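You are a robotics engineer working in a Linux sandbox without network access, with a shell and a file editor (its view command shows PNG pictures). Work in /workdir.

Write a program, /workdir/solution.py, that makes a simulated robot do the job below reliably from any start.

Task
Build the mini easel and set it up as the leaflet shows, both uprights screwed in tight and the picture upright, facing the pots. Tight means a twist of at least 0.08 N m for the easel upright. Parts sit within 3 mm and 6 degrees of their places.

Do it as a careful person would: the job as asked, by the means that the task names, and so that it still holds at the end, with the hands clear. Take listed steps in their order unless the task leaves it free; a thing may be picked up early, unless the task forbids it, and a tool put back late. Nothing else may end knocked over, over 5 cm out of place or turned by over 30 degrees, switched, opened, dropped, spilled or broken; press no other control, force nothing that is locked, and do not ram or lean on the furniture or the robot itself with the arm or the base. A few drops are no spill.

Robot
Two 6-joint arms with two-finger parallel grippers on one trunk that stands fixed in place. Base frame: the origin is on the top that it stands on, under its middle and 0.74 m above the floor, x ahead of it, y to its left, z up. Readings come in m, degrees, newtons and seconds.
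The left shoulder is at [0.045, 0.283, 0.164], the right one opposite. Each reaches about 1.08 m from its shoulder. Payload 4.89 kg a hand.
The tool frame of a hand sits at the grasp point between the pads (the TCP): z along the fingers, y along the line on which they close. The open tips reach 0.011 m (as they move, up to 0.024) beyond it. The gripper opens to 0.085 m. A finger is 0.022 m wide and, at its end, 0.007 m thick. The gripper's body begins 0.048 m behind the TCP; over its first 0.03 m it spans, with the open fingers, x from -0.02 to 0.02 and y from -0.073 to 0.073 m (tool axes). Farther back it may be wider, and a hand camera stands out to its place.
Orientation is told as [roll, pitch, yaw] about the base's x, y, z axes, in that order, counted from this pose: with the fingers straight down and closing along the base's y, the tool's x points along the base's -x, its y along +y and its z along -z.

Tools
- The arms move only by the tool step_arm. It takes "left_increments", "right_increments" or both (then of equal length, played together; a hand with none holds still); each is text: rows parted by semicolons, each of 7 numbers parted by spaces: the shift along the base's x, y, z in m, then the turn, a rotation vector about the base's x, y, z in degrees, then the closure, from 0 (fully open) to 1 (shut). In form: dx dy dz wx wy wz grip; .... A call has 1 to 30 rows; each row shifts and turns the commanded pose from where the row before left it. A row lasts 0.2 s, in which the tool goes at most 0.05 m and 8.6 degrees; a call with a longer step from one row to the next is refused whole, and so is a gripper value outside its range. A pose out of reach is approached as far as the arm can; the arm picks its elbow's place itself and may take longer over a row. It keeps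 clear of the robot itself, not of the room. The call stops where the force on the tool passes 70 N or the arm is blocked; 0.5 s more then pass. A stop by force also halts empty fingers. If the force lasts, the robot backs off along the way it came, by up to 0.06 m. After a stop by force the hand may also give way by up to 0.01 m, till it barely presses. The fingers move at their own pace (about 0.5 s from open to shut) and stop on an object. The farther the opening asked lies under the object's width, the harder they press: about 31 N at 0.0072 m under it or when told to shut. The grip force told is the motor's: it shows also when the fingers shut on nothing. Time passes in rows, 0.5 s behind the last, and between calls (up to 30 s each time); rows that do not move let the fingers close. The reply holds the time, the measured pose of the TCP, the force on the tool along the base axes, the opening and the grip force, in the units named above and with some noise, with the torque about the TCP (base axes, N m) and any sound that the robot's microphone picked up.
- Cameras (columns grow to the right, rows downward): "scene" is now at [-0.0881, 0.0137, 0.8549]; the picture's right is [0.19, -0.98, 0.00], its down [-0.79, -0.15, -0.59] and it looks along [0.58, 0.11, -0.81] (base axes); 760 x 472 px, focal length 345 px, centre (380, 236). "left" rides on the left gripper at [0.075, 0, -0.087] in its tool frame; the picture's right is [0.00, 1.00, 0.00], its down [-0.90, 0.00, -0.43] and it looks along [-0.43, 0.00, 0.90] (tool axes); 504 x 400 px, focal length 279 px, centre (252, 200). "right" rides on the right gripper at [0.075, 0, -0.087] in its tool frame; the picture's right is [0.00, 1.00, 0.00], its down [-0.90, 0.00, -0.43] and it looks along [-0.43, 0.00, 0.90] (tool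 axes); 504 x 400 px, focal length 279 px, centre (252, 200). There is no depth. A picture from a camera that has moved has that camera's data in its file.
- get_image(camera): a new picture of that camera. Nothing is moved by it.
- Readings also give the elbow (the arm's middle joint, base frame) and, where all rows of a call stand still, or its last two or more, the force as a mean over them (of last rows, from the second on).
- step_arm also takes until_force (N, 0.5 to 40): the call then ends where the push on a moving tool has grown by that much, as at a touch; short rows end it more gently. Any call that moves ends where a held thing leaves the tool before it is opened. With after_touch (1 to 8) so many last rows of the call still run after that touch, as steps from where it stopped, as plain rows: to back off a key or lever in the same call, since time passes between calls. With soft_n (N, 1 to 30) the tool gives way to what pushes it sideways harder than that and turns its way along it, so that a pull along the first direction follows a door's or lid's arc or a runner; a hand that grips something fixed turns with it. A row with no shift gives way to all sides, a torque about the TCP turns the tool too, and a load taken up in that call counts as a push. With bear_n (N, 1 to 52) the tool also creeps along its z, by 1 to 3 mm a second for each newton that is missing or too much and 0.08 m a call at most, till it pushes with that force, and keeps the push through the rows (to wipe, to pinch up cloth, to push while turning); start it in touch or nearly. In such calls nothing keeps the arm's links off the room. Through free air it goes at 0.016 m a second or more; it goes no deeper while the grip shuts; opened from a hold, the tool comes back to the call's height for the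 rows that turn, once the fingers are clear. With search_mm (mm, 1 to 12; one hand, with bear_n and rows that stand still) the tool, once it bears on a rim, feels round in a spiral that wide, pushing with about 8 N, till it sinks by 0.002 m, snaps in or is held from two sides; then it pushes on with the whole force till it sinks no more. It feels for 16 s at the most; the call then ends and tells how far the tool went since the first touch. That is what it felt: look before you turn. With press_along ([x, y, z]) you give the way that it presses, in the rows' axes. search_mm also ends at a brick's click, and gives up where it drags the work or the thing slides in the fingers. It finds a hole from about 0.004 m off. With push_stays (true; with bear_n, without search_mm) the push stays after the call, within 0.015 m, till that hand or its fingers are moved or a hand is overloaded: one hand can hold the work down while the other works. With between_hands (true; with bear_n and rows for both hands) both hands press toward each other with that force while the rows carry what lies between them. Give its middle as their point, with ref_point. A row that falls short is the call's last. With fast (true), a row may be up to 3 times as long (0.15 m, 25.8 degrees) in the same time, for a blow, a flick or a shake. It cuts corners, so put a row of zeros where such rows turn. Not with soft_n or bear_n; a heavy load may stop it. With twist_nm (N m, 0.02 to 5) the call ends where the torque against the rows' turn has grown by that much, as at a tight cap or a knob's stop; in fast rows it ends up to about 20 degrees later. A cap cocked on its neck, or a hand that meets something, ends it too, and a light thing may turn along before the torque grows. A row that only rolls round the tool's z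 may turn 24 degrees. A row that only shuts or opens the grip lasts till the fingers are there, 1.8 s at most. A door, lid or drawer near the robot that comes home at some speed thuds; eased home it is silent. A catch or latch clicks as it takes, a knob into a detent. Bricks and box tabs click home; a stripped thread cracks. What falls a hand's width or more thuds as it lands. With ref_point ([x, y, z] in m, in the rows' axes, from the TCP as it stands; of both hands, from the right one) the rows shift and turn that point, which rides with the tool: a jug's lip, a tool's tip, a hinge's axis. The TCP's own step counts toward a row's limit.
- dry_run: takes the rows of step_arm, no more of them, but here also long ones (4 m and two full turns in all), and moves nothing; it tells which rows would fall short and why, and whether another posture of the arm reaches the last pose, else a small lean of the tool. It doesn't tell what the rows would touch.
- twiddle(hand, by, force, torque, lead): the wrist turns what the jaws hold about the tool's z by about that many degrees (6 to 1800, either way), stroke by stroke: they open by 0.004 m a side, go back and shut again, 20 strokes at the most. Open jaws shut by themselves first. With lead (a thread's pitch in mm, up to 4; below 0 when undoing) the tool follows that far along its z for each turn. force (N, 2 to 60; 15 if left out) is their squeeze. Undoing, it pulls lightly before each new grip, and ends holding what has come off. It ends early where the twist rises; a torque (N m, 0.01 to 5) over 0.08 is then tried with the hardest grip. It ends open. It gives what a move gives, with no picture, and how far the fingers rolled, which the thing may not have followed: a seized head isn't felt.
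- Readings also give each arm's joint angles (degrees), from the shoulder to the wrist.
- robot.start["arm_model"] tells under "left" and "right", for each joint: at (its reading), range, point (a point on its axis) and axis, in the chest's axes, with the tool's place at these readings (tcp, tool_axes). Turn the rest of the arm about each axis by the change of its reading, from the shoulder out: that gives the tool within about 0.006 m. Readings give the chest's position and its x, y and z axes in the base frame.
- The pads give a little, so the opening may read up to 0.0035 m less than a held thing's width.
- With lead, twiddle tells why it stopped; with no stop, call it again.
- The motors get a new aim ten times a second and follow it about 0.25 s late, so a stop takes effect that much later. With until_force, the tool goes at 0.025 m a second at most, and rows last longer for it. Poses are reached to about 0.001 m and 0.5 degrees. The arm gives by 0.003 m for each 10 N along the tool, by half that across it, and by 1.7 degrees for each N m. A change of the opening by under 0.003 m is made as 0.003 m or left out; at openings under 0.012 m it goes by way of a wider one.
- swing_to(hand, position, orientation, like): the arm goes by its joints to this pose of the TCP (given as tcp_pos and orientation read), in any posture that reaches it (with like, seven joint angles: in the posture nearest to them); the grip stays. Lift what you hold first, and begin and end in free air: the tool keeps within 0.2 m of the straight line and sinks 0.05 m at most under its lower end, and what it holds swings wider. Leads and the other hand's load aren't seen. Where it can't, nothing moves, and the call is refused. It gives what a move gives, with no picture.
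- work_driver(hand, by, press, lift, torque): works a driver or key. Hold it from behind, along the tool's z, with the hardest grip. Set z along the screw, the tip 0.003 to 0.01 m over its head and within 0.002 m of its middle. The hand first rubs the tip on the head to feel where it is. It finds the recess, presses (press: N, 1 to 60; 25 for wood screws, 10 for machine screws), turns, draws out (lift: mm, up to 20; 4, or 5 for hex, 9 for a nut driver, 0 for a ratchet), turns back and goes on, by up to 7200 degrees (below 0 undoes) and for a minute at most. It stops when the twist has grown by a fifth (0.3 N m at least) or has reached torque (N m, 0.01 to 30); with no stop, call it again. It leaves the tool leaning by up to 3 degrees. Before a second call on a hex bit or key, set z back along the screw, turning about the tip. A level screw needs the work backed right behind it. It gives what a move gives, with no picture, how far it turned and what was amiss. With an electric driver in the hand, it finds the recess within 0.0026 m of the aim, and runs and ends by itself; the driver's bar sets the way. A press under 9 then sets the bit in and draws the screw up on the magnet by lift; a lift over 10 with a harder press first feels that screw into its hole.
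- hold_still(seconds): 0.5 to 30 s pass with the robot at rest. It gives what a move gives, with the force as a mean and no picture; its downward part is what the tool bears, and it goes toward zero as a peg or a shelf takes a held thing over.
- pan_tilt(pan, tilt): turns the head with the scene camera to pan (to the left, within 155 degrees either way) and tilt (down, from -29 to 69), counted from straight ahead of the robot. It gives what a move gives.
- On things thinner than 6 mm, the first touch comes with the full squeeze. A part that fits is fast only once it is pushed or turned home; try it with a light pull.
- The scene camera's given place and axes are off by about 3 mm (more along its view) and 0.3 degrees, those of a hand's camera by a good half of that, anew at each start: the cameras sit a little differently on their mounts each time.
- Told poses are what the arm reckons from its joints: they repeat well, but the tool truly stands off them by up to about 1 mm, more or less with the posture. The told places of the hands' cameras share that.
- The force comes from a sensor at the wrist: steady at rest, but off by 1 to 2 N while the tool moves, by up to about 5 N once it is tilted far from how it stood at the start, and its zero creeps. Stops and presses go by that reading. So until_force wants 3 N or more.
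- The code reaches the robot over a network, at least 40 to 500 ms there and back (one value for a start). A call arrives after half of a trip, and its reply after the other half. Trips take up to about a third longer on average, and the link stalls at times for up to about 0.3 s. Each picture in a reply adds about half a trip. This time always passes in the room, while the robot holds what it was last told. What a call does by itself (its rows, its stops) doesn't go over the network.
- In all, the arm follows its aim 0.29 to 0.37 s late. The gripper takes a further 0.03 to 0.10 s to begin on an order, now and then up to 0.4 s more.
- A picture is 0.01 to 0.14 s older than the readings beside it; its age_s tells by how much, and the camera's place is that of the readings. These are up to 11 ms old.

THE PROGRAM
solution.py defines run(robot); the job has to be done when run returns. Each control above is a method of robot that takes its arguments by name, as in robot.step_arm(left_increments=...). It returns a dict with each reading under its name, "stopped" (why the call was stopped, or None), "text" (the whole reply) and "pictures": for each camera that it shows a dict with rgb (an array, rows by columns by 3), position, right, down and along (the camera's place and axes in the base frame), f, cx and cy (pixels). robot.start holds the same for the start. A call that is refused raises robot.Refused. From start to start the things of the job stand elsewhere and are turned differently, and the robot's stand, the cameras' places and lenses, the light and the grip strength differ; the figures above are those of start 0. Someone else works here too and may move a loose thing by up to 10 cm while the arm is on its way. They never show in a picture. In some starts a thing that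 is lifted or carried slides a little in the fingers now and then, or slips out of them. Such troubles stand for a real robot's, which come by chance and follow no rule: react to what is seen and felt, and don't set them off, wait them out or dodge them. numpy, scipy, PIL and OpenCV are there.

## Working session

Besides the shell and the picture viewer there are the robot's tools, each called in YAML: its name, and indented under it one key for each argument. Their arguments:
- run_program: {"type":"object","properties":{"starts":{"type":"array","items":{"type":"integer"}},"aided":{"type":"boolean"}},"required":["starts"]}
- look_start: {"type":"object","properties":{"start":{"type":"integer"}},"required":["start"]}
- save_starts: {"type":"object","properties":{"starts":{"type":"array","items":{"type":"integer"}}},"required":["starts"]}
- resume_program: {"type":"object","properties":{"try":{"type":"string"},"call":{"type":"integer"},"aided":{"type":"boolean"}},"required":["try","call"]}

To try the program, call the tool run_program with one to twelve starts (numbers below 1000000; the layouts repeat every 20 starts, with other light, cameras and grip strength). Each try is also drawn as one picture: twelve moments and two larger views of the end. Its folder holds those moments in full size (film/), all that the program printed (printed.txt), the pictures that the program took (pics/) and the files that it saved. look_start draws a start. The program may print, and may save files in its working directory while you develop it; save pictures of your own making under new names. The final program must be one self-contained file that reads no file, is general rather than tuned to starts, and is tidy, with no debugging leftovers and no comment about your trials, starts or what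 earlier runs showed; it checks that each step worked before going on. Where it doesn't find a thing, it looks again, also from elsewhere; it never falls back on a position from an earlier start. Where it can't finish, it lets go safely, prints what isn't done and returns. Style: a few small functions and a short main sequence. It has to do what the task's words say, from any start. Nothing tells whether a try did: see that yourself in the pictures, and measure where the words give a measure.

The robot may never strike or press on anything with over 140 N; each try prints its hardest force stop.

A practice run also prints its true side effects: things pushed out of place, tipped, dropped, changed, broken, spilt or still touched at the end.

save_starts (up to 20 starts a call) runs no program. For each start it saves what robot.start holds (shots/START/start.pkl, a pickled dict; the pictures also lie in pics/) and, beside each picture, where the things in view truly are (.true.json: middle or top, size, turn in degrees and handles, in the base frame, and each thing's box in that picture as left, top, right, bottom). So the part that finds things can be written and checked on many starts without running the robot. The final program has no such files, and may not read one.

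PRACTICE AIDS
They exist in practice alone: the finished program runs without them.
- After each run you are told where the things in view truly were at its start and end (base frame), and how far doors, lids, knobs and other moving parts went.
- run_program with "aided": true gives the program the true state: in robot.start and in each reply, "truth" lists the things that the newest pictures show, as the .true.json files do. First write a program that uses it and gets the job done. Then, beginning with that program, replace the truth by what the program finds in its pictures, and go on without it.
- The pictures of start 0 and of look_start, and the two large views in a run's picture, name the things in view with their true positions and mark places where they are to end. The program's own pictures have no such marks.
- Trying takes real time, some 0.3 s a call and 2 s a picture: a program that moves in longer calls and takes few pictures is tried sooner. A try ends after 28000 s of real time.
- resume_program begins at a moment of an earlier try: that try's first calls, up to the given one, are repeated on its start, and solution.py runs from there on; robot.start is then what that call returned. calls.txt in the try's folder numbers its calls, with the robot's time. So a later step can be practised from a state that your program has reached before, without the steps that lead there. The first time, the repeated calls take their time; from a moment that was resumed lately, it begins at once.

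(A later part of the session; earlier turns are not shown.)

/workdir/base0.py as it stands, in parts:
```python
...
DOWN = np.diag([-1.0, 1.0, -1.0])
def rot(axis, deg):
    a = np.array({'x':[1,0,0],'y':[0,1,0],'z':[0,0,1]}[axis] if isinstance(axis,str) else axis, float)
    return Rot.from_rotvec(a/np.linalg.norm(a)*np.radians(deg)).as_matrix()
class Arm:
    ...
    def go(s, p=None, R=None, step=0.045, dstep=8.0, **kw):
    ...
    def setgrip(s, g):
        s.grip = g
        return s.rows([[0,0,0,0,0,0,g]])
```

View /workdir/runs/003_start1/film.png

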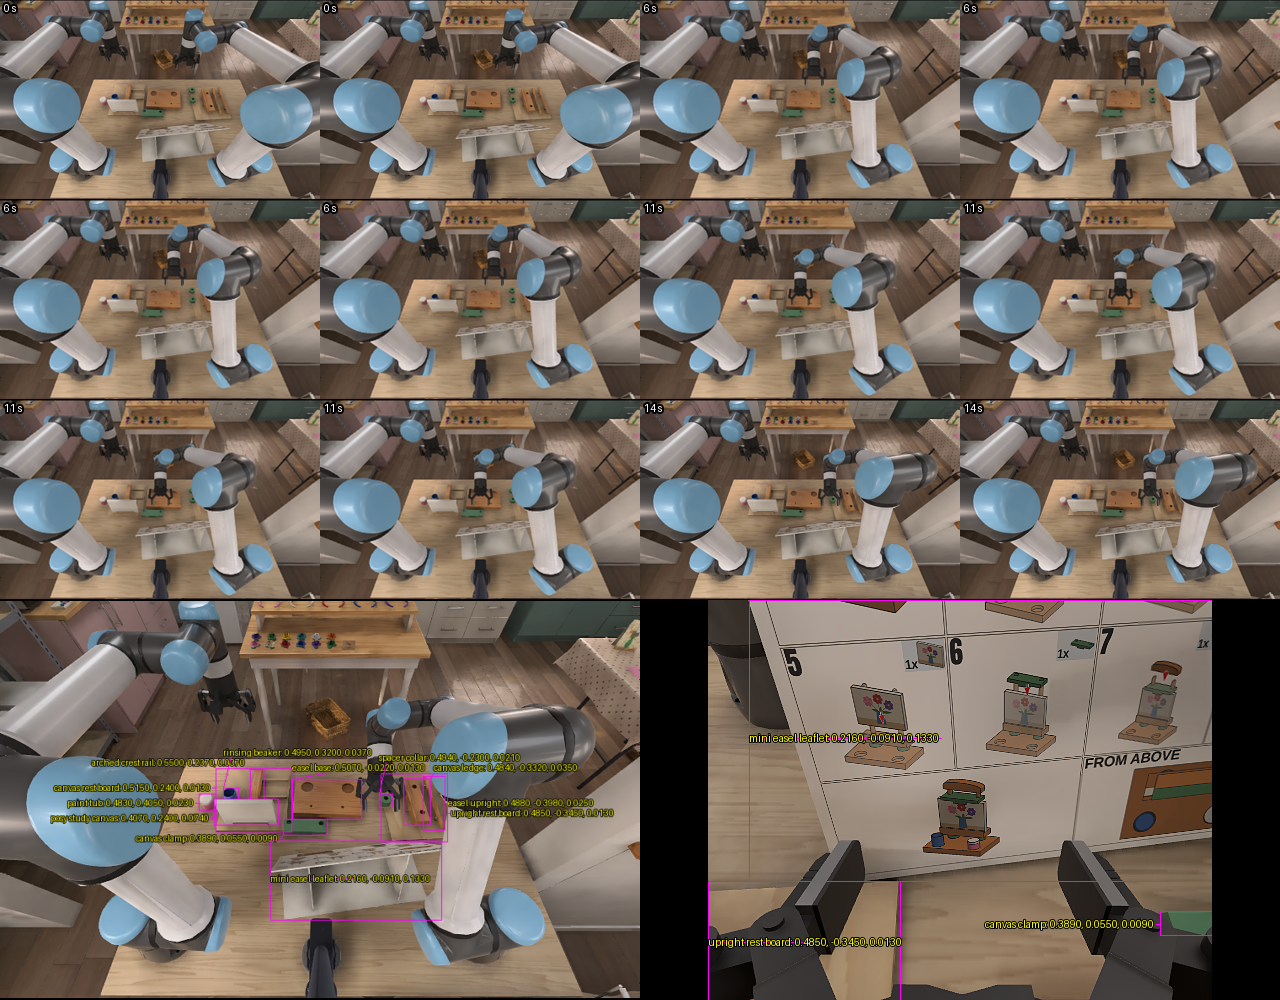

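```bash
cd /workdir && python3 -c "
import cv2,numpy as np
L=[cv2.resize(cv2.imread(f'runs/003_start1/pics/{n:03d}_right.png'),None,fx=1.8,fy=1.8,interpolation=cv2.INTER_CUBIC) for n in (8,12,15,19)]
cv2.imwrite('view/a.png',np.vstack([np.hstack(L[:2]),np.hstack(L[2:])]))
"
```

```text
(no output)
```

View /workdir/view/a.png

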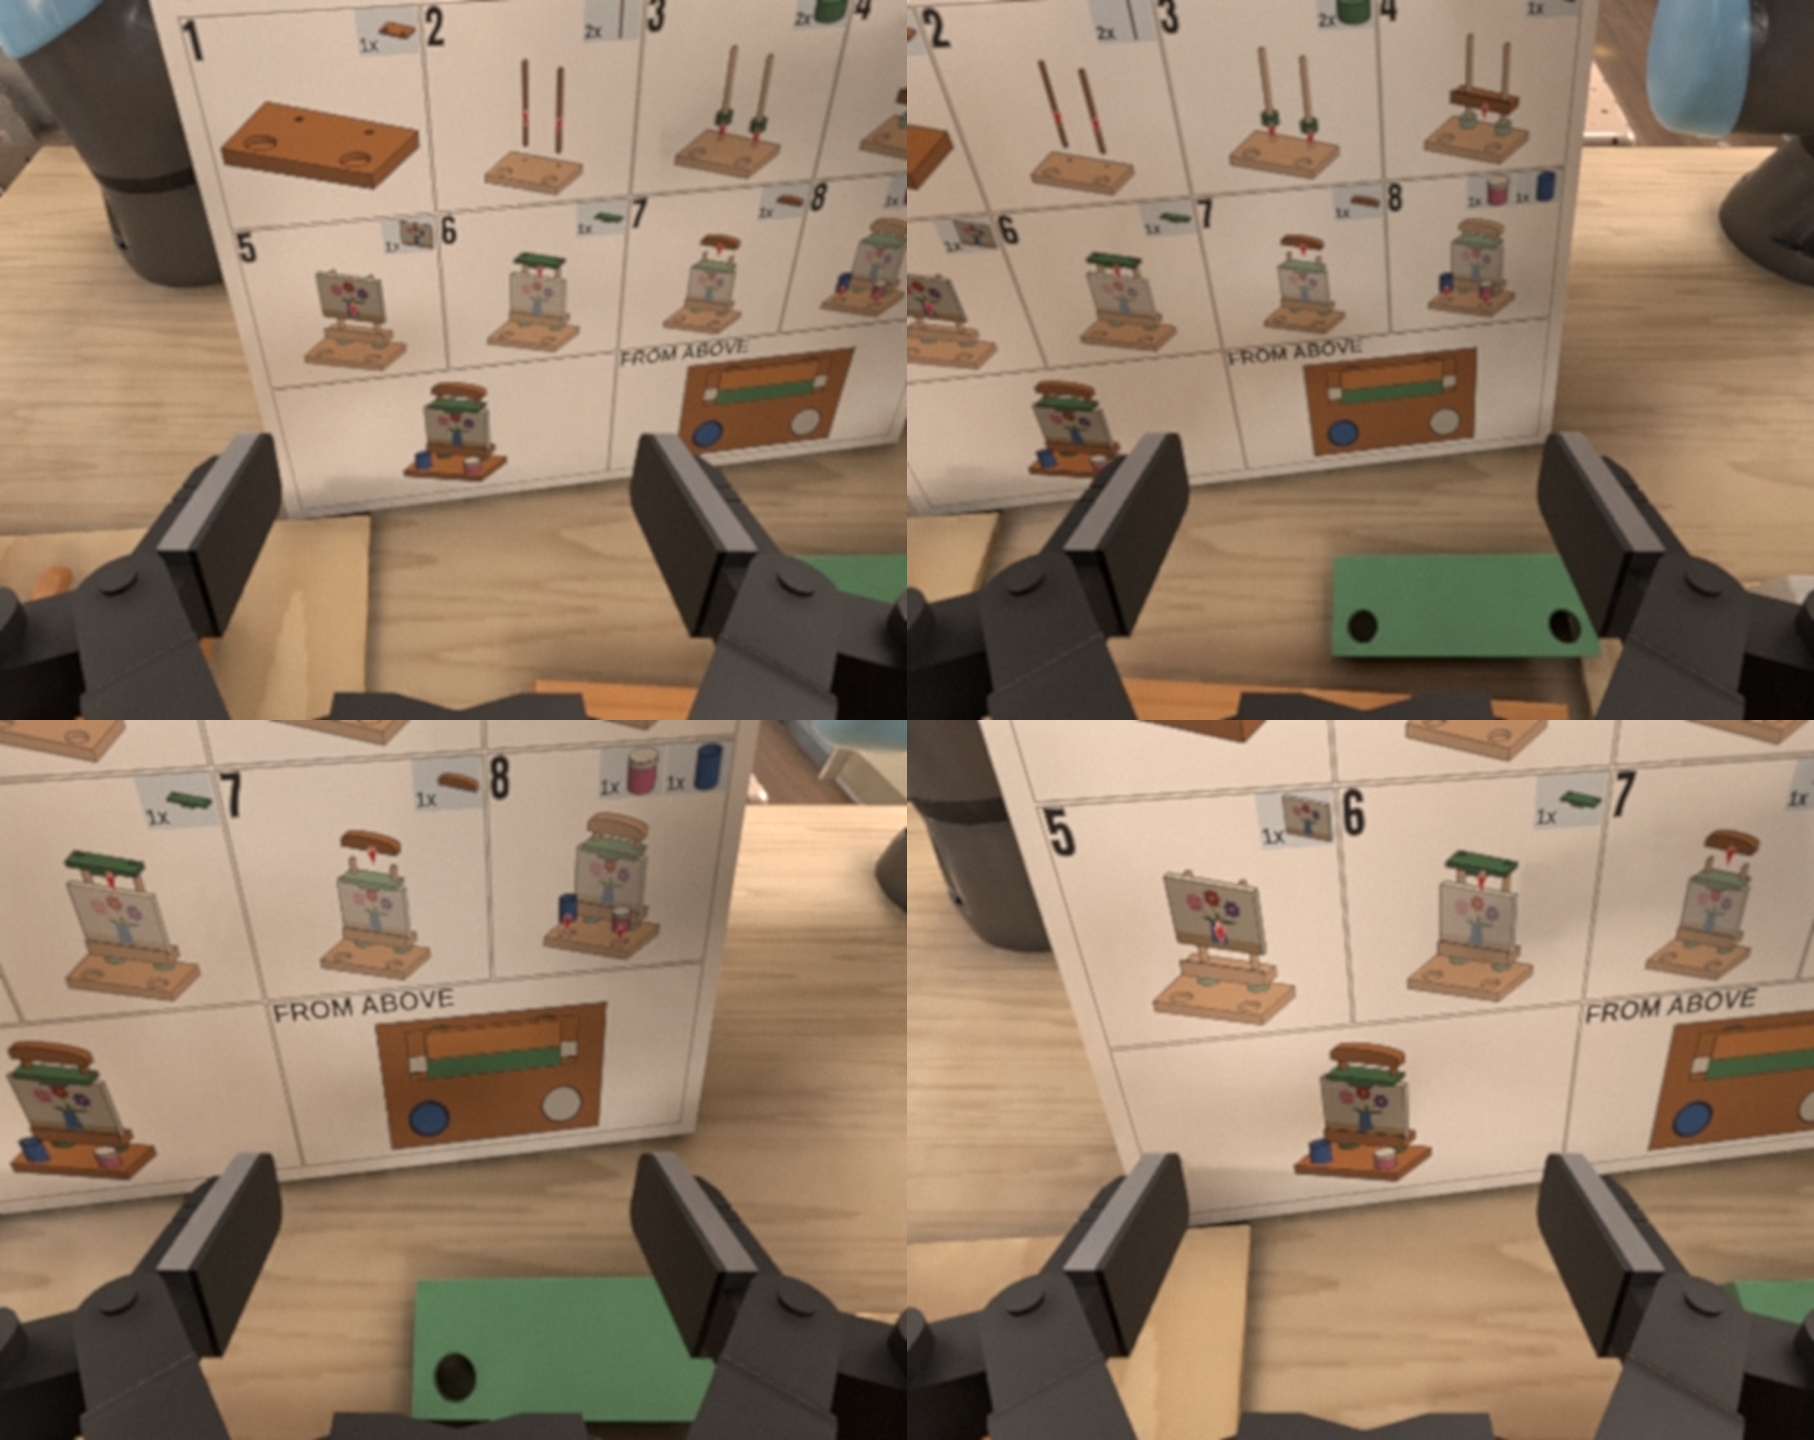

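```bash
cd /workdir && cat >> base0.py <<'EOF'
def cam_pose(eye, target, up):
    """tool pose so that the hand camera at eye looks at target"""
    a = np.array(target,float)-np.array(eye,float); a/=np.linalg.norm(a)
    r = np.cross(a, up); r/=np.linalg.norm(r); d = np.cross(a, r)
    C = np.column_stack([r,d,a])
    Ct = np.column_stack([[0,1,0],[-0.9026,0,-0.4305],[-0.4305,0,0.9026]])
    R = C@Ct.T
    return np.array(eye)-R@np.array([0.075,0,-0.087]), R
EOF
cat base0.py > solution.py; cat >> solution.py <<'EOF'
def run(robot):
    L = Arm(robot,'left'); Rr = Arm(robot,'right')
    print(json.dumps(robot.start['truth'])[:1500])
    print(robot.start['arm_model'])
    def shot(A,p,R):
        A.go(p,R); rep=robot.get_image(camera=A.side); print(A.side, A.p, A.rep[A.side+'_joint angles'], rep.keys())
    shot(Rr,[0.515,-0.39,0.12],DOWN)
    shot(Rr,[0.44,-0.42,0.07],DOWN)
    shot(Rr,[0.62,-0.42,0.07],DOWN)
    shot(Rr,[0.52,-0.42,0.08],rot('y',-40)@DOWN)
    shot(Rr,[0.37,-0.42,0.06],rot('y',-40)@DOWN)
    shot(Rr,[0.37,-0.33,0.06],rot('y',-40)@DOWN)
    shot(Rr,[0.52,-0.35,0.2],DOWN)
    shot(Rr,[0.52,-0.05,0.15],DOWN)
    shot(Rr,[0.43,-0.05,0.07],DOWN)
    shot(Rr,[0.52,-0.35,0.2],DOWN)
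    shot(Rr,[0.52,-0.35,0.2],rot('z',-90)@DOWN)
    shot(Rr,[0.52,-0.35,0.1],rot('z',-90)@rot('y',-30)@DOWN)
    shot(Rr,[0.52,-0.35,0.25],rot('z',-90)@DOWN)
    shot(L,[0.56,0.22,0.2],DOWN)
    shot(L,[0.56,0.22,0.2],rot('z',90)@DOWN)
    shot(L,[0.56,0.16,0.09],rot('z',90)@DOWN)
    shot(L,[0.56,0.10,0.08],rot('z',90)@rot('y',-30)@DOWN)
    shot(L,[0.56,0.22,0.2],rot('z',90)@DOWN)
    shot(L,[0.56,0.22,0.2],rot('z',170)@DOWN)
    shot(L,[0.52,0.24,0.14],rot('z',170)@rot('y',-30)@DOWN)
    shot(L,[0.65,0.2,0.09],rot('z',170)@rot('y',-30)@DOWN)
    robot.get_image(camera='scene')
EOF
```

```text
(no output)
```

run_program:
  starts: [12]
  aided: true

```text
start 12: the program ran to its end; ended at 44 s after 43 calls; force stops 0; side effects: none; picture: runs/004_start12/film.png
truly, at the start (base frame, m): easel base middle [0.454, -0.053, 0.013], turned 91.0 degrees; spacer collar middle [0.636, -0.237, 0.021], turned -92.0 degrees; spacer collar middle [0.485, -0.504, 0.012], turned 156.0 degrees; canvas ledge middle [0.515, -0.327, 0.035], turned 180.0 degrees; posy study canvas middle [0.388, 0.248, 0.074], turned 90.0 degrees; canvas clamp middle [0.532, 0.163, 0.023], turned 0.0 degrees; arched crest rail middle [0.531, 0.247, 0.037], turned -180.0 degrees; rinsing beaker middle [0.5, 0.334, 0.037], turned -75.0 degrees; paint tub middle [0.634, 0.328, 0.032], turned 42.0 degrees; easel upright middle [0.515, -0.442, 0.025], turned 90.0 degrees; easel upright middle [0.515, -0.394, 0.025], turned 90.0 degrees; canvas rest board middle [0.496, 0.249, 0.013], turned 90.0 degrees; upright rest board middle [0.515, -0.34, 0.013], turned 90.0 degrees; mini easel leaflet middle [0.191, -0.064, 0.133], turned 84.0 degrees
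truly, at the end (base frame, m): easel base middle [0.454, -0.053, 0.013], turned 91.0 degrees; spacer collar middle [0.636, -0.237, 0.021], turned -92.0 degrees; spacer collar middle [0.485, -0.504, 0.012], turned 156.0 degrees; canvas ledge middle [0.515, -0.327, 0.035], turned 180.0 degrees; posy study canvas middle [0.388, 0.248, 0.074], turned 90.0 degrees; canvas clamp middle [0.532, 0.163, 0.023], turned 0.0 degrees; arched crest rail middle [0.531, 0.247, 0.037], turned -180.0 degrees; rinsing beaker middle [0.5, 0.334, 0.037], turned -75.0 degrees; paint tub middle [0.634, 0.328, 0.032], turned 42.0 degrees; easel upright middle [0.515, -0.442, 0.025], turned 90.0 degrees; easel upright middle [0.515, -0.394, 0.025], turned 90.0 degrees; canvas rest board middle [0.496, 0.249, 0.013], turned 90.0 degrees; upright rest board middle [0.515, -0.34, 0.013], turned 90.0 degrees; mini easel leaflet middle [0.234, -0.081, 0.133], turned 96.0 degrees
9.5, 90.1, -14.1] dict_keys(['stopped', 'text', 'taken', 'truth', 'pictures'])
right [ 0.5198 -0.4198  0.0811] [-26.2, 11.1, 0.0, 152.5, 200.9, 73.3, -20.7] dict_keys(['stopped', 'text', 'taken', 'truth', 'pictures'])
right [ 0.481  -0.4204  0.0746] [-30.6, 9.0, 0.0, 159.1, 204.3, 70.6, -24.4] dict_keys(['stopped', 'text', 'taken', 'truth', 'pictures'])
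right [ 0.4802 -0.4189  0.0746] [-30.5, 8.9, 0.0, 159.3, 204.3, 70.7, -24.3] dict_keys(['stopped', 'text', 'taken', 'truth', 'pictures'])
right [ 0.5193 -0.3506  0.2001] [-8.0, -2.5, 0.0, 114.4, 111.9, 90.3, -8.0] dict_keys(['stopped', 'text', 'taken', 'truth', 'pictures'])
right [ 0.5205 -0.0505  0.1497] [25.7, 17.4, 0.0, 99.5, 116.6, 90.1, 25.7] dict_keys(['stopped', 'text', 'taken', 'truth', 'pictures'])
right [ 0.4298 -0.0496  0.0704] [30.1, 15.3, 0.0, 116.7, 132.5, 89.8, 30.2] dict_keys(['stopped', 'text', 'taken', 'truth', 'pictures'])
right [ 0.5199 -0.3493  0.1995] [-7.9, -2.3, 0.0, 114.2, 111.7, 90.1, -8.0] dict_keys(['stopped', 'text', 'taken', 'truth', 'pictures'])
right [ 0.5201 -0.3512  0.1994] [-8.3, -2.4, 0.0, 114.5, 112.1, 89.9, 81.9] dict_keys(['stopped', 'text', 'taken', 'truth', 'pictures'])
right [ 0.5202 -0.3498  0.1   ] [6.9, 12.1, 0.0, 119.9, 127.9, 119.6, 98.0] dict_keys(['stopped', 'text', 'taken', 'truth', 'pictures'])
right [ 0.5198 -0.3502  0.2496] [-7.9, -4.8, 0.0, 109.0, 104.6, 90.5, 81.9] dict_keys(['stopped', 'text', 'taken', 'truth', 'pictures'])
left [0.5599 0.221  0.1998] [7.3, 7.6, 0.0, 103.8, 111.4, 90.0, 7.3] dict_keys(['stopped', 'text', 'taken', 'truth', 'pictures'])
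left [0.56   0.2192 0.1999] [7.5, 7.8, 0.0, 103.7, 111.4, 90.0, 97.5] dict_keys(['stopped', 'text', 'taken', 'truth', 'pictures'])
left [0.56 0.16 0.09] [13.8, 18.4, 0.0, 108.5, 126.9, 90.2, 103.8] dict_keys(['stopped', 'text', 'taken', 'truth', 'pictures'])
left [0.5599 0.0998 0.0806] [29.8, 31.7, 0.0, 90.4, 106.5, 115.7, 123.2] dict_keys(['stopped', 'text', 'taken', 'truth', 'pictures'])
left [0.5594 0.2205 0.1993] [7.5, 7.7, 0.0, 103.8, 111.4, 90.3, 97.4] dict_keys(['stopped', 'text', 'taken', 'truth', 'pictures'])
left [0.5614 0.2205 0.2003] [7.2, 7.7, 0.0, 103.7, 111.6, 89.8, 175.2] dict_keys(['stopped', 'text', 'taken', 'truth', 'pictures'])
left [0.5302 0.2373 0.1555] [6.4, 17.3, 0.0, 95.6, 90.4, 91.1, 175.3] dict_keys(['stopped', 'text', 'taken', 'truth', 'pictures'])
left [0.5709 0.2273 0.1334] [6.8, 25.2, 0.0, 87.9, 88.1, 90.8, 175.2] dict_keys(['stopped', 'text', 'taken', 'truth', 'pictures'])
```

```bash
cd /workdir && cut -c1-260 runs/004_start12/printed.txt | grep -v dict_keys; ls runs/004_start12/pics | grep png | tr '\n' ' '; cat > mont.py <<'EOF'
import sys,cv2,numpy as np,glob
def mont(files,out,scale=1.2,cols=3):
    L=[]
    for f in files:
        im=cv2.imread(f); im=cv2.resize(im,(int(504*scale),int(400*scale)),interpolation=cv2.INTER_CUBIC)
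        cv2.putText(im,f.split('/')[-1][:-4],(5,18),0,0.6,(0,255,255),1); L.append(im)
    while len(L)%cols: L.append(np.zeros_like(L[0]))
    cv2.imwrite(out,np.vstack([np.hstack(L[i:i+cols]) for i in range(0,len(L),cols)]))
if __name__=='__main__':
    run=glob.glob('runs/%03d_*'%int(sys.argv[1]))[0]; scale=float(sys.argv[2]); cols=int(sys.argv[3])
    files=[sorted(glob.glob(f'{run}/pics/{int(n):03d}_*.png'))[0] for n in sys.argv[4:]]
    mont(files,'view/a.png',scale,cols)
EOF
```

```text
[{"name": "easel base", "centre": [0.454, -0.053, 0.013], "size": [0.24, 0.15, 0.026], "yaw": 91.0, "tilt": 0, "foot_top_z": [0.0, 0.026]}, {"name": "spacer collar", "centre": [0.636, -0.237, 0.021], "size": [0.044, 0.044, 0.024], "yaw": -92.0, "tilt": 0, "foo
{'left': {'at': [5.72, 2.74, 0.0, 93.43, 96.2, 89.98, 5.7], 'range': [[-170.0, 170.0], [-95.0, 112.0], [0.0, 0.0], [2.0, 164.0], [-66.0, 273.0], [-170.0, 170.0], [-175.0, 175.0]], 'point': [[0.06, 0.42, 0.0], [0.0463, 0.2827, 0.0], [0.0463, 0.2827, 0.0], [0.07
000_left.png 000_right.png 000_scene.png 002_right.png 004_right.png 007_right.png 009_right.png 011_right.png 013_right.png 016_right.png 018_right.png 021_right.png 023_right.png 026_right.png 028_right.png 030_right.png 033_left.png 035_left.png 038_left.png 040_left.png 042_left.png 045_left.png 047_left.png 049_left.png 050_scene.png 
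```

View /workdir/runs/004_start12/film.png

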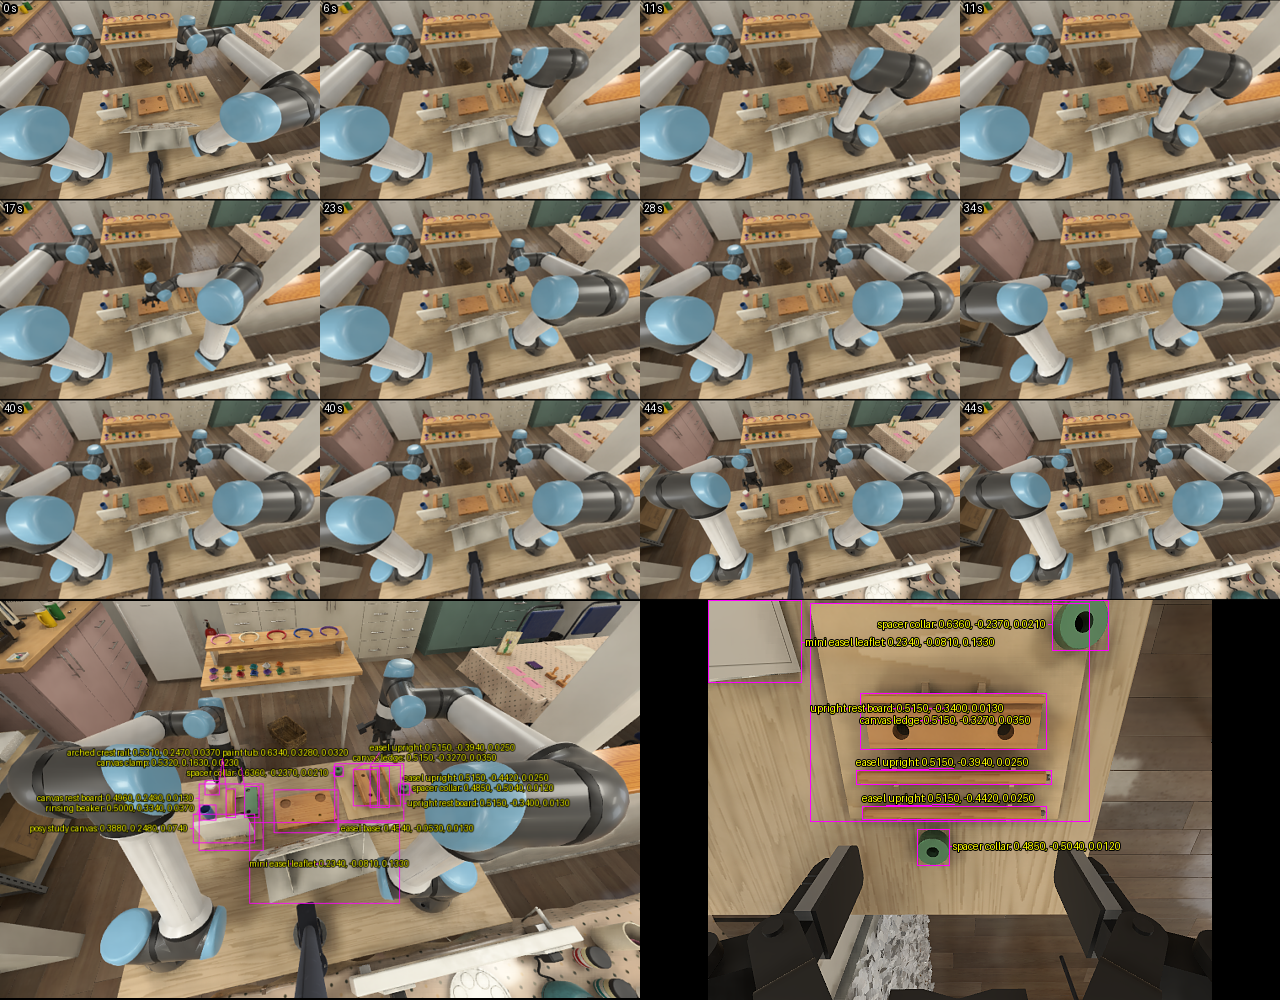

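```bash
cd /workdir && python3 mont.py 4 1.2 3 2 4 7 9 11 18 21 28 30
```

```text
(no output)
```

View /workdir/view/a.png

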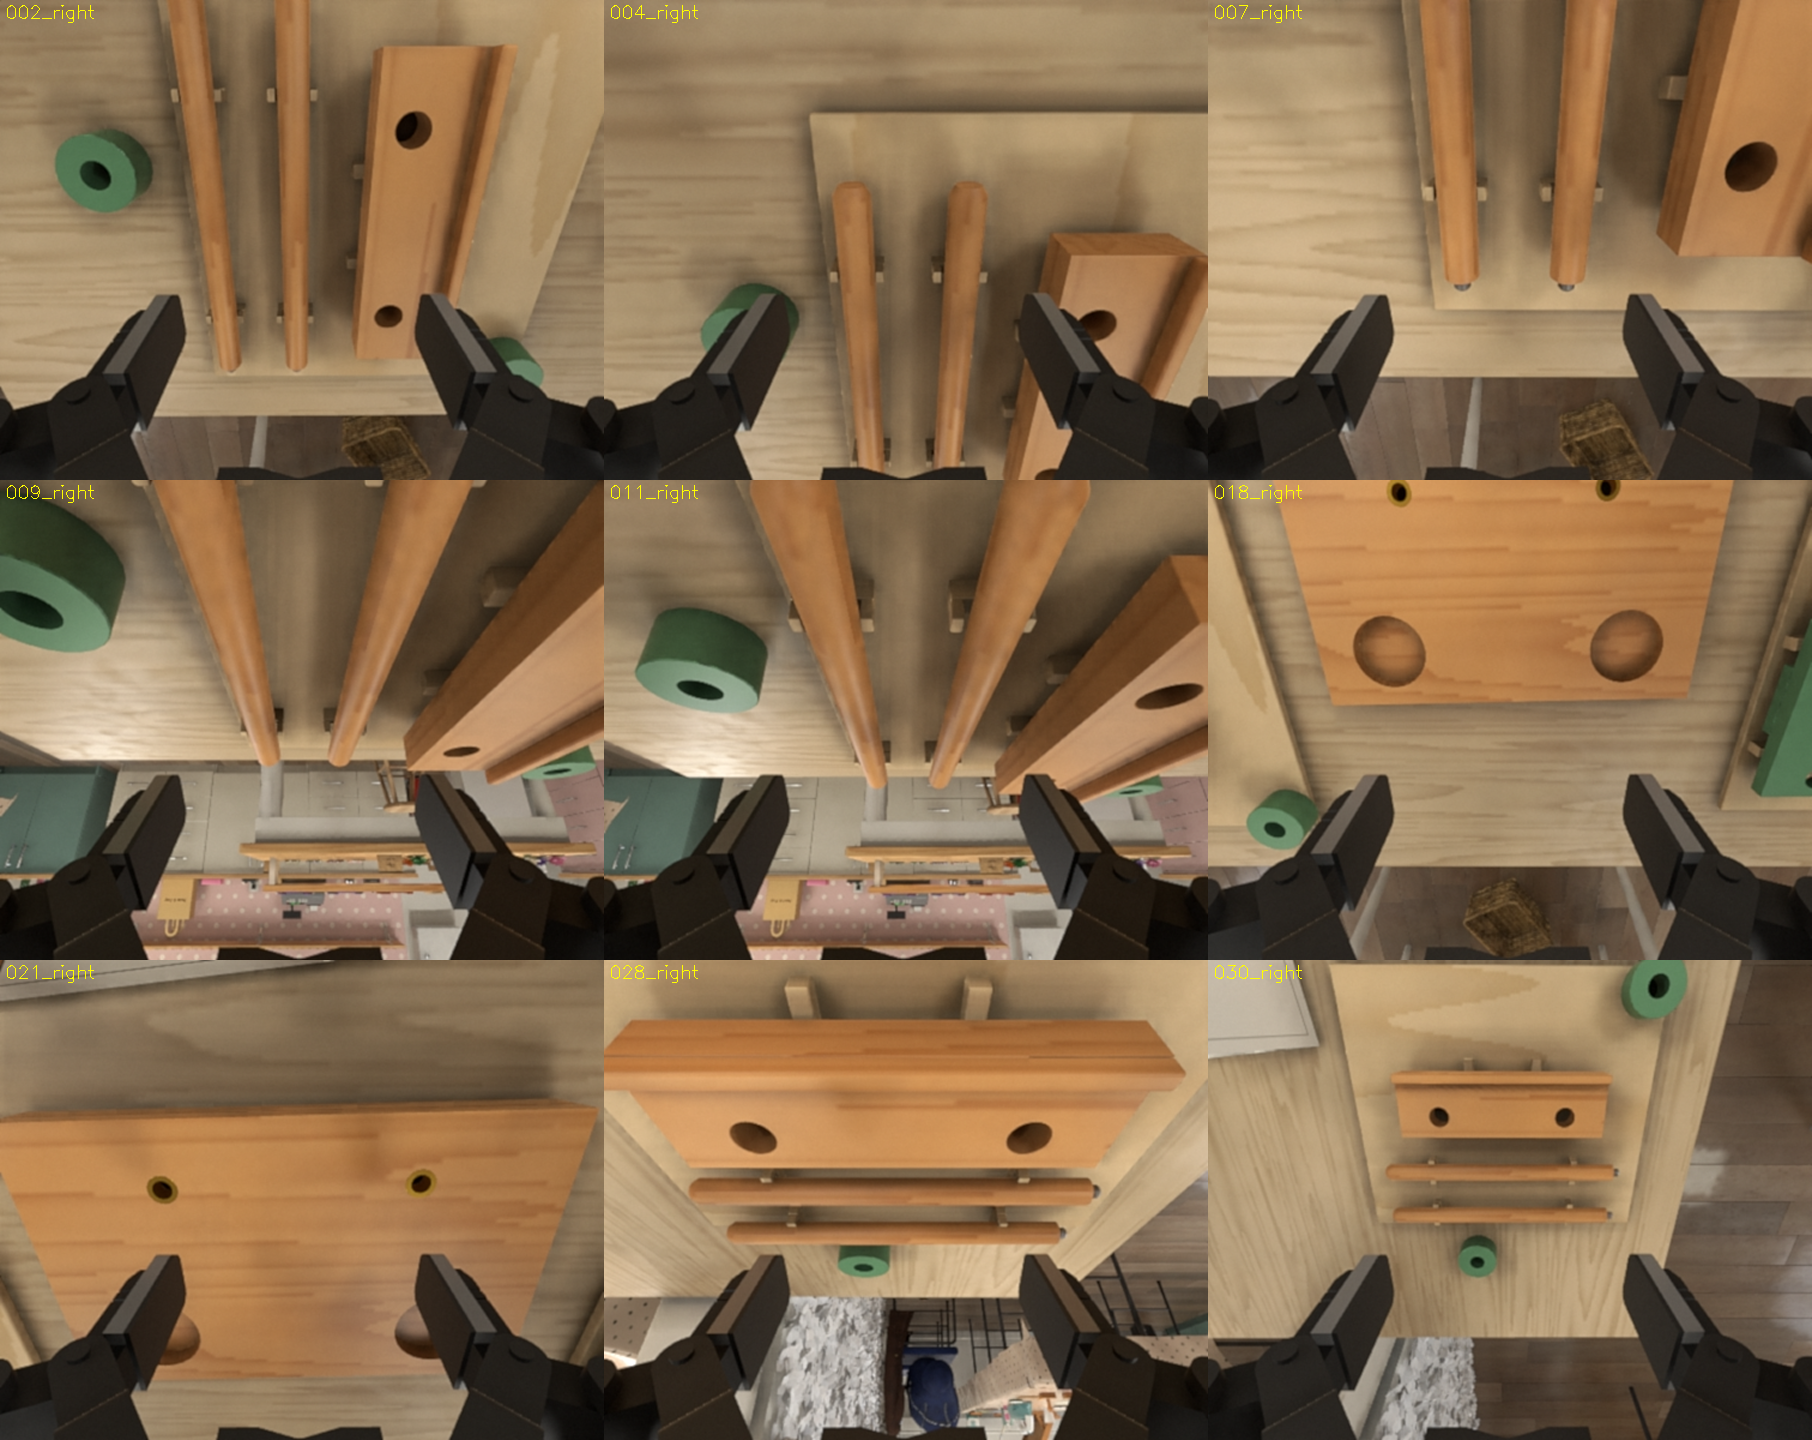

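```bash
cd /workdir && python3 mont.py 4 1.2 3 33 35 38 40 45 47
```

```text
(no output)
```

View /workdir/view/a.png

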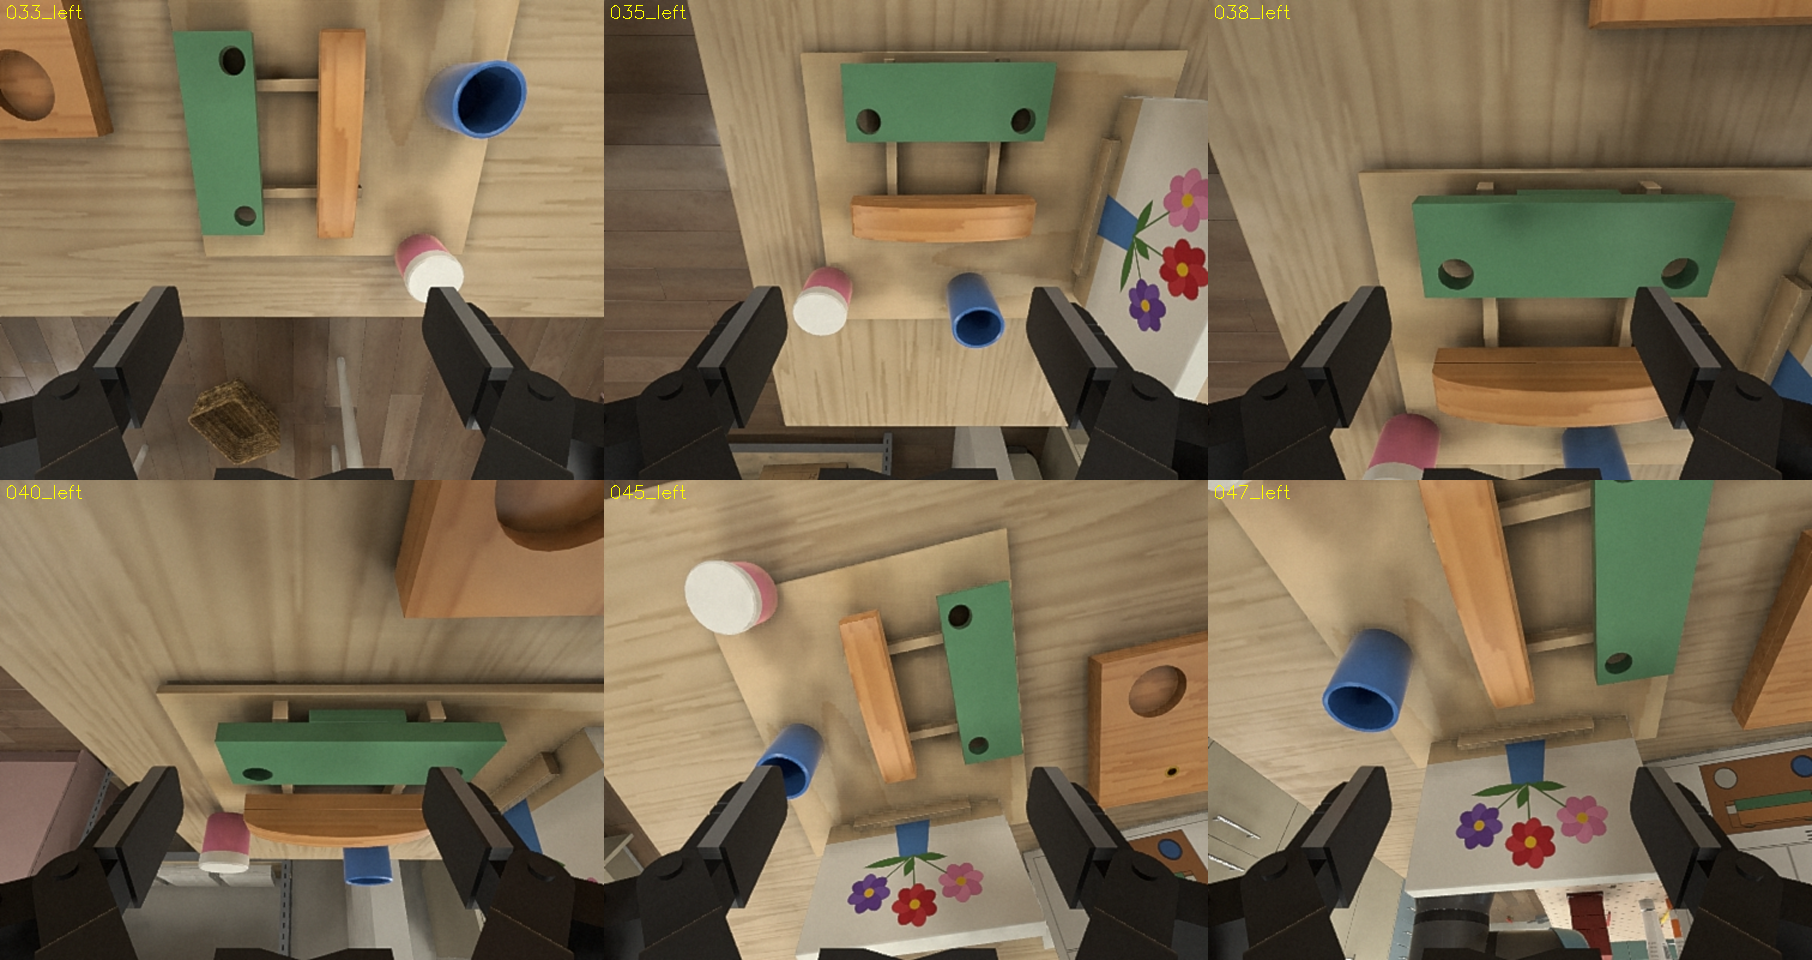

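```bash
cd /workdir && cat > dv.py <<'EOF'
import json,cv2,numpy as np,glob
def load(run,n):
    r=glob.glob('/workdir/runs/%03d_*'%run)[0] if isinstance(run,int) else run
    f=sorted(glob.glob(f'{r}/pics/{n:03d}_*.png'))[0] if isinstance(n,int) else f'{r}/pics/{n}.png'
    d=json.load(open(f[:-4]+'.json')); p={k:np.array(v) if isinstance(v,list) else v for k,v in d.items()}
    p['rgb']=cv2.imread(f)[:,:,::-1].copy(); return p
def proj(p,P):
    d=np.asarray(P,float)-p['position']; z=d@p['along']
    return np.stack([p['cx']+p['f']*(d@p['right'])/z,p['cy']+p['f']*(d@p['down'])/z],-1)
def back(p,uv,z):
    d=p['along']+(uv[0]-p['cx'])/p['f']*p['right']+(uv[1]-p['cy'])/p['f']*p['down']
    return p['position']+d*(z-p['position'][2])/d[2]
def rect(p,O,U,V,ur,vr,res=0.00025,grid=0.01):
    us=np.arange(ur[0],ur[1],res); vs=np.arange(vr[0],vr[1],res)
    P=np.array(O)+us[None,:,None]*np.array(U)+vs[:,None,None]*np.array(V)
    uv=proj(p,P).astype(np.float32)-0.5
    im=cv2.remap(p['rgb'][:,:,::-1].copy(),uv[...,0],uv[...,1],cv2.INTER_CUBIC)
    if grid:
        ov=im.copy()
        for u in np.arange(np.ceil(ur[0]/grid)*grid,ur[1],grid):
            x=int(round((u-ur[0])/res)); cv2.line(ov,(x,0),(x,len(vs)),(255,255,0),1); cv2.putText(im,'%d'%round(u*1000),(x+1,10),0,0.33,(0,255,255),1)
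        for v in np.arange(np.ceil(vr[0]/grid)*grid,vr[1],grid):
            y=int(round((v-vr[0])/res)); cv2.line(ov,(0,y),(len(us),y),(255,255,0),1); cv2.putText(im,'%d'%round(v*1000),(1,y-1),0,0.33,(0,255,255),1)
        im=cv2.addWeighted(im,0.75,ov,0.25,0)
    return im
def stack(L,out,horizontal=False):
    if horizontal:
        h=max(i.shape[0] for i in L); im=np.hstack([np.pad(i,((0,h-i.shape[0]),(0,4),(0,0))) for i in L])
    else:
        w=max(i.shape[1] for i in L); im=np.vstack([np.pad(i,((0,4),(0,w-i.shape[1]),(0,0))) for i in L])
    if out: cv2.imwrite(out,im)
    return im
EOF
python3 -c "
from dv import *
X,Y,Z=np.eye(3)
a=rect(load(4,30),[0.515,-0.327,0.039],X,-Y,(-0.1,0.1),(-0.04,0.04))
a2=rect(load(4,2),[0.515,-0.327,0.039],X,-Y,(-0.1,0.1),(-0.04,0.04))
b=rect(load(4,38),[0.532,0.163,0.033],X,-Y,(-0.1,0.1),(-0.04,0.04))
c=rect(load(4,28),[0.515,-0.394,0.025],X,(-Y+Z*0.9)/np.hypot(1,.9),(-0.13,0.13),(-0.015,0.015))
c2=rect(load(4,30),[0.515,-0.394,0.025],X,-Y,(-0.13,0.13),(-0.015,0.015))
d=rect(load(4,28),[0.515,-0.300,0.0],X,-Z,(-0.1,0.1),(-0.06,0.0))
e=rect(load(4,40),[0.532,0.1375,0.0],X,-Z,(-0.1,0.1),(-0.04,0.0))
from base0 import rot
R=rot('z',91)
f=rect(load(4,21),[0.454,-0.053,0.026],R[:,0],-R[:,1],(-0.13,0.13),(-0.085,0.0))
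g=rect(load(4,18),[0.454,-0.053,0.026],R[:,0],-R[:,1],(-0.13,0.13),(-0.05,0.085))
stack([stack([a,a2,b,d,e],None),stack([c,c2,f,g],None)],'view/a.png',True)
"
```

```text
(no output)
```

View /workdir/view/a.png

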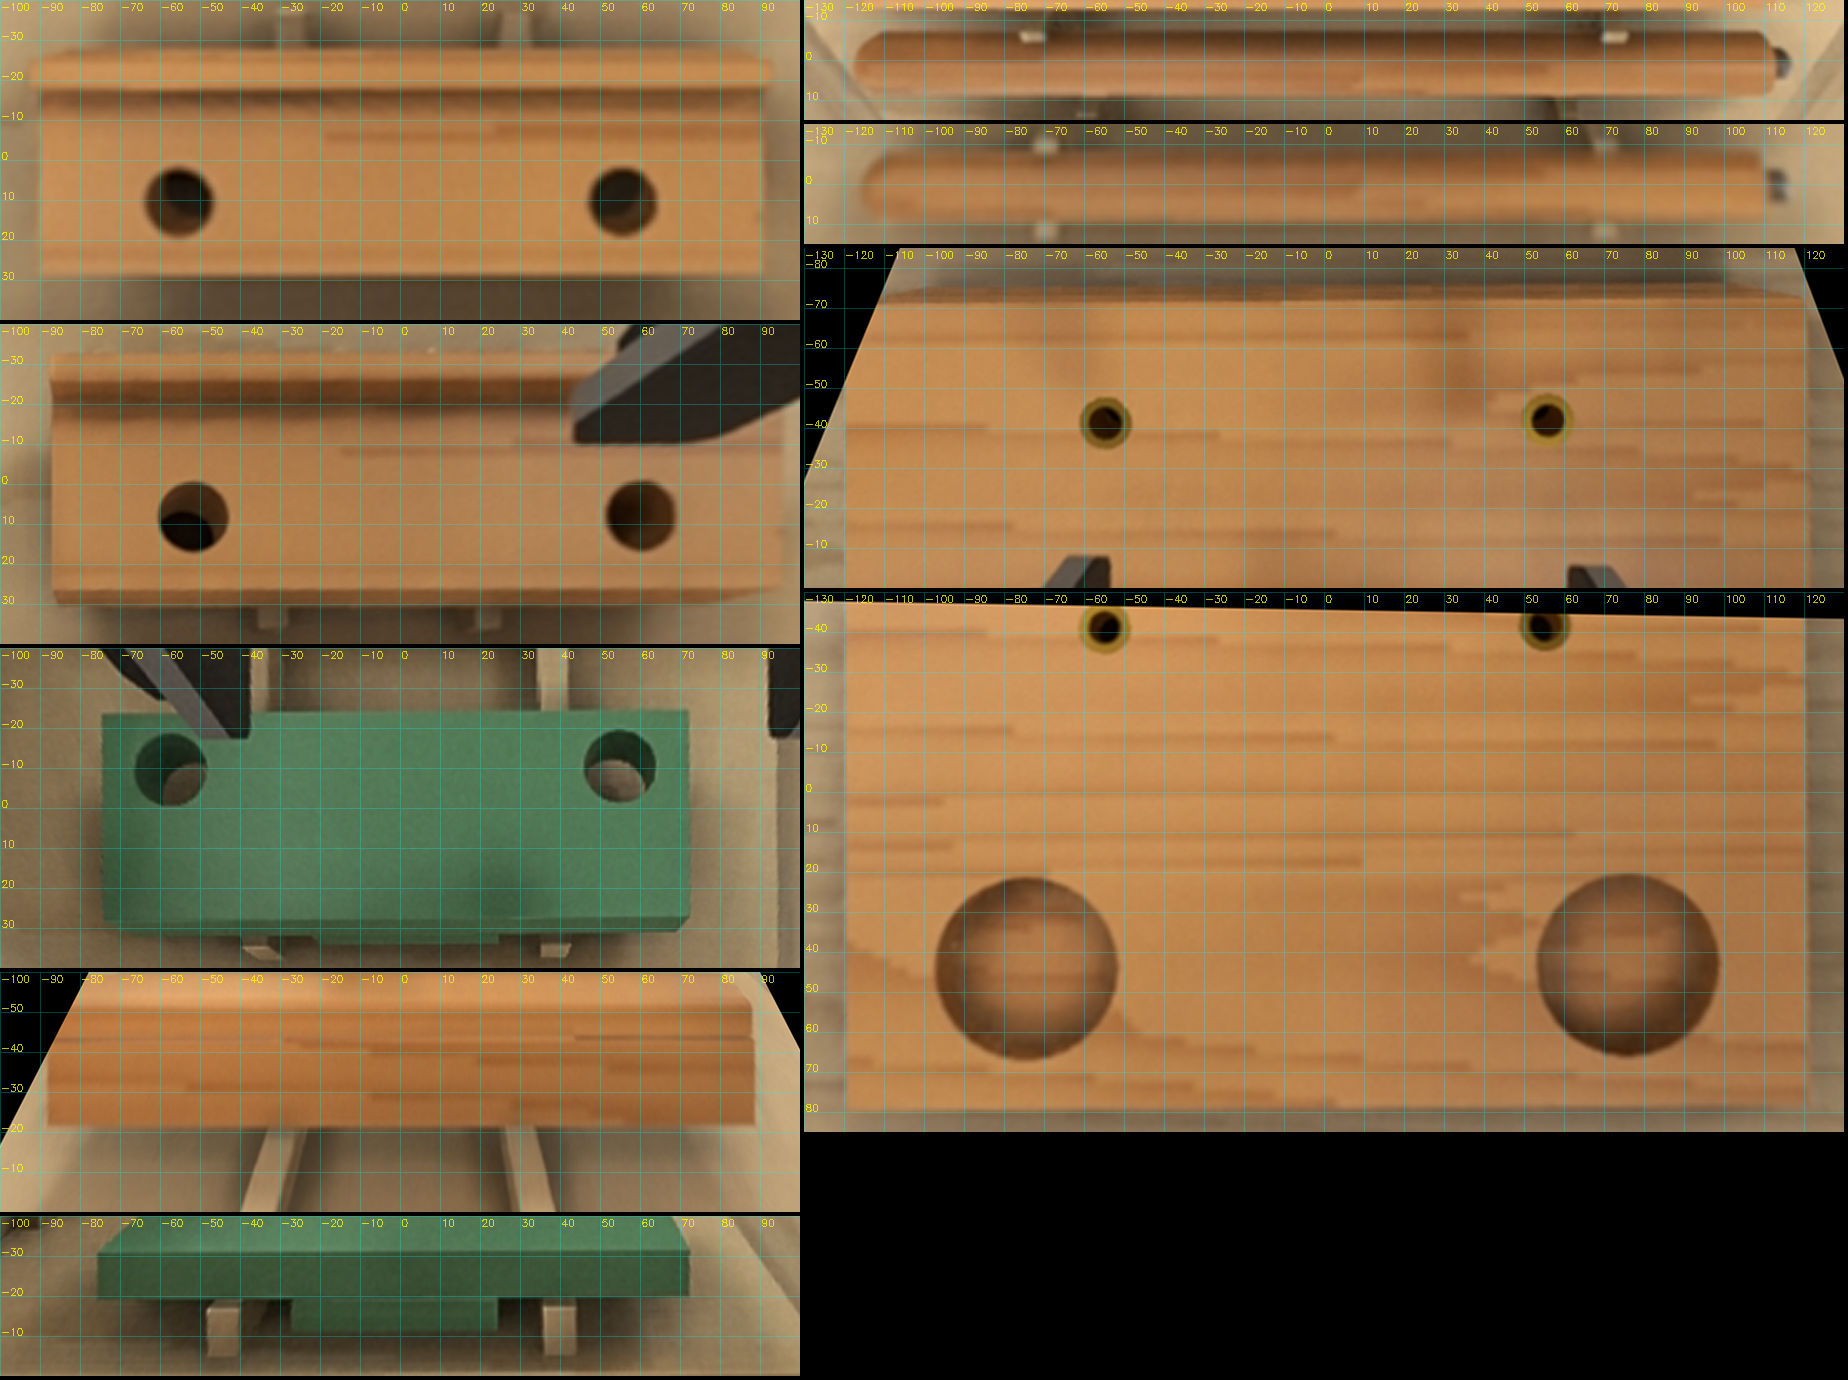

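```bash
cd /workdir && python3 -c "
from dv import *
from base0 import rot
import json
L=[]
for s in (4,0):
    p=load(f'shots/{s}','000_scene')
    t=[t for t in json.load(open(f'shots/{s}/pics/000_scene.true.json'))['things'] if 'leaf' in t['name']][0]
    R=rot('z',t['yaw']); c=np.array(t['centre'])
    for z in (0.265,0.004):
        c[2]=z
        L.append(rect(p,c,-R[:,0],R[:,1],(-0.23,0.23),(-0.12,0.14),0.00055,0.02))
stack([stack(L[:2],None),stack(L[2:],None)],'view/a.png',True)
"
cat base0.py > solution.py; cat >> solution.py <<'EOF'
def run(robot):
    L = Arm(robot,'left'); Rr = Arm(robot,'right')
    Rr.go([0.6,-0.2,0.35],DOWN)
    L.go([0.6,0.1,0.3],DOWN)
    Rr.go([0.6,-0.1,0.35],rot('z',90)@rot('y',-90)@rot('z',180)@DOWN) if 0 else None
    Rr.go([0.6,-0.2,0.35],rot('z',-90)@DOWN)
    Rr.go([0.6,-0.05,0.40],rot('z',-90)@rot('y',90)@DOWN)
    robot.get_image(camera='right')
    robot.get_image(camera='left')
    L.go(None,rot('z',90)@DOWN)
    robot.get_image(camera='right')
    L.setgrip(0.81)
    robot.get_image(camera='right')
    robot.get_image(camera='left')
    L.go(None,DOWN)
    robot.get_image(camera='right')
    Rr.go([0.6,-0.15,0.53])
    robot.get_image(camera='right')
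    robot.get_image(camera='scene')
    for g in (0,0.2,0.4,0.5,0.6,0.7,0.8,0.9,1):
        r=L.setgrip(g); print(g,r['left_opening'],r['left_gripper_force'],r['time'])
    print(r['text'])
EOF
```

```text
(no output)
```

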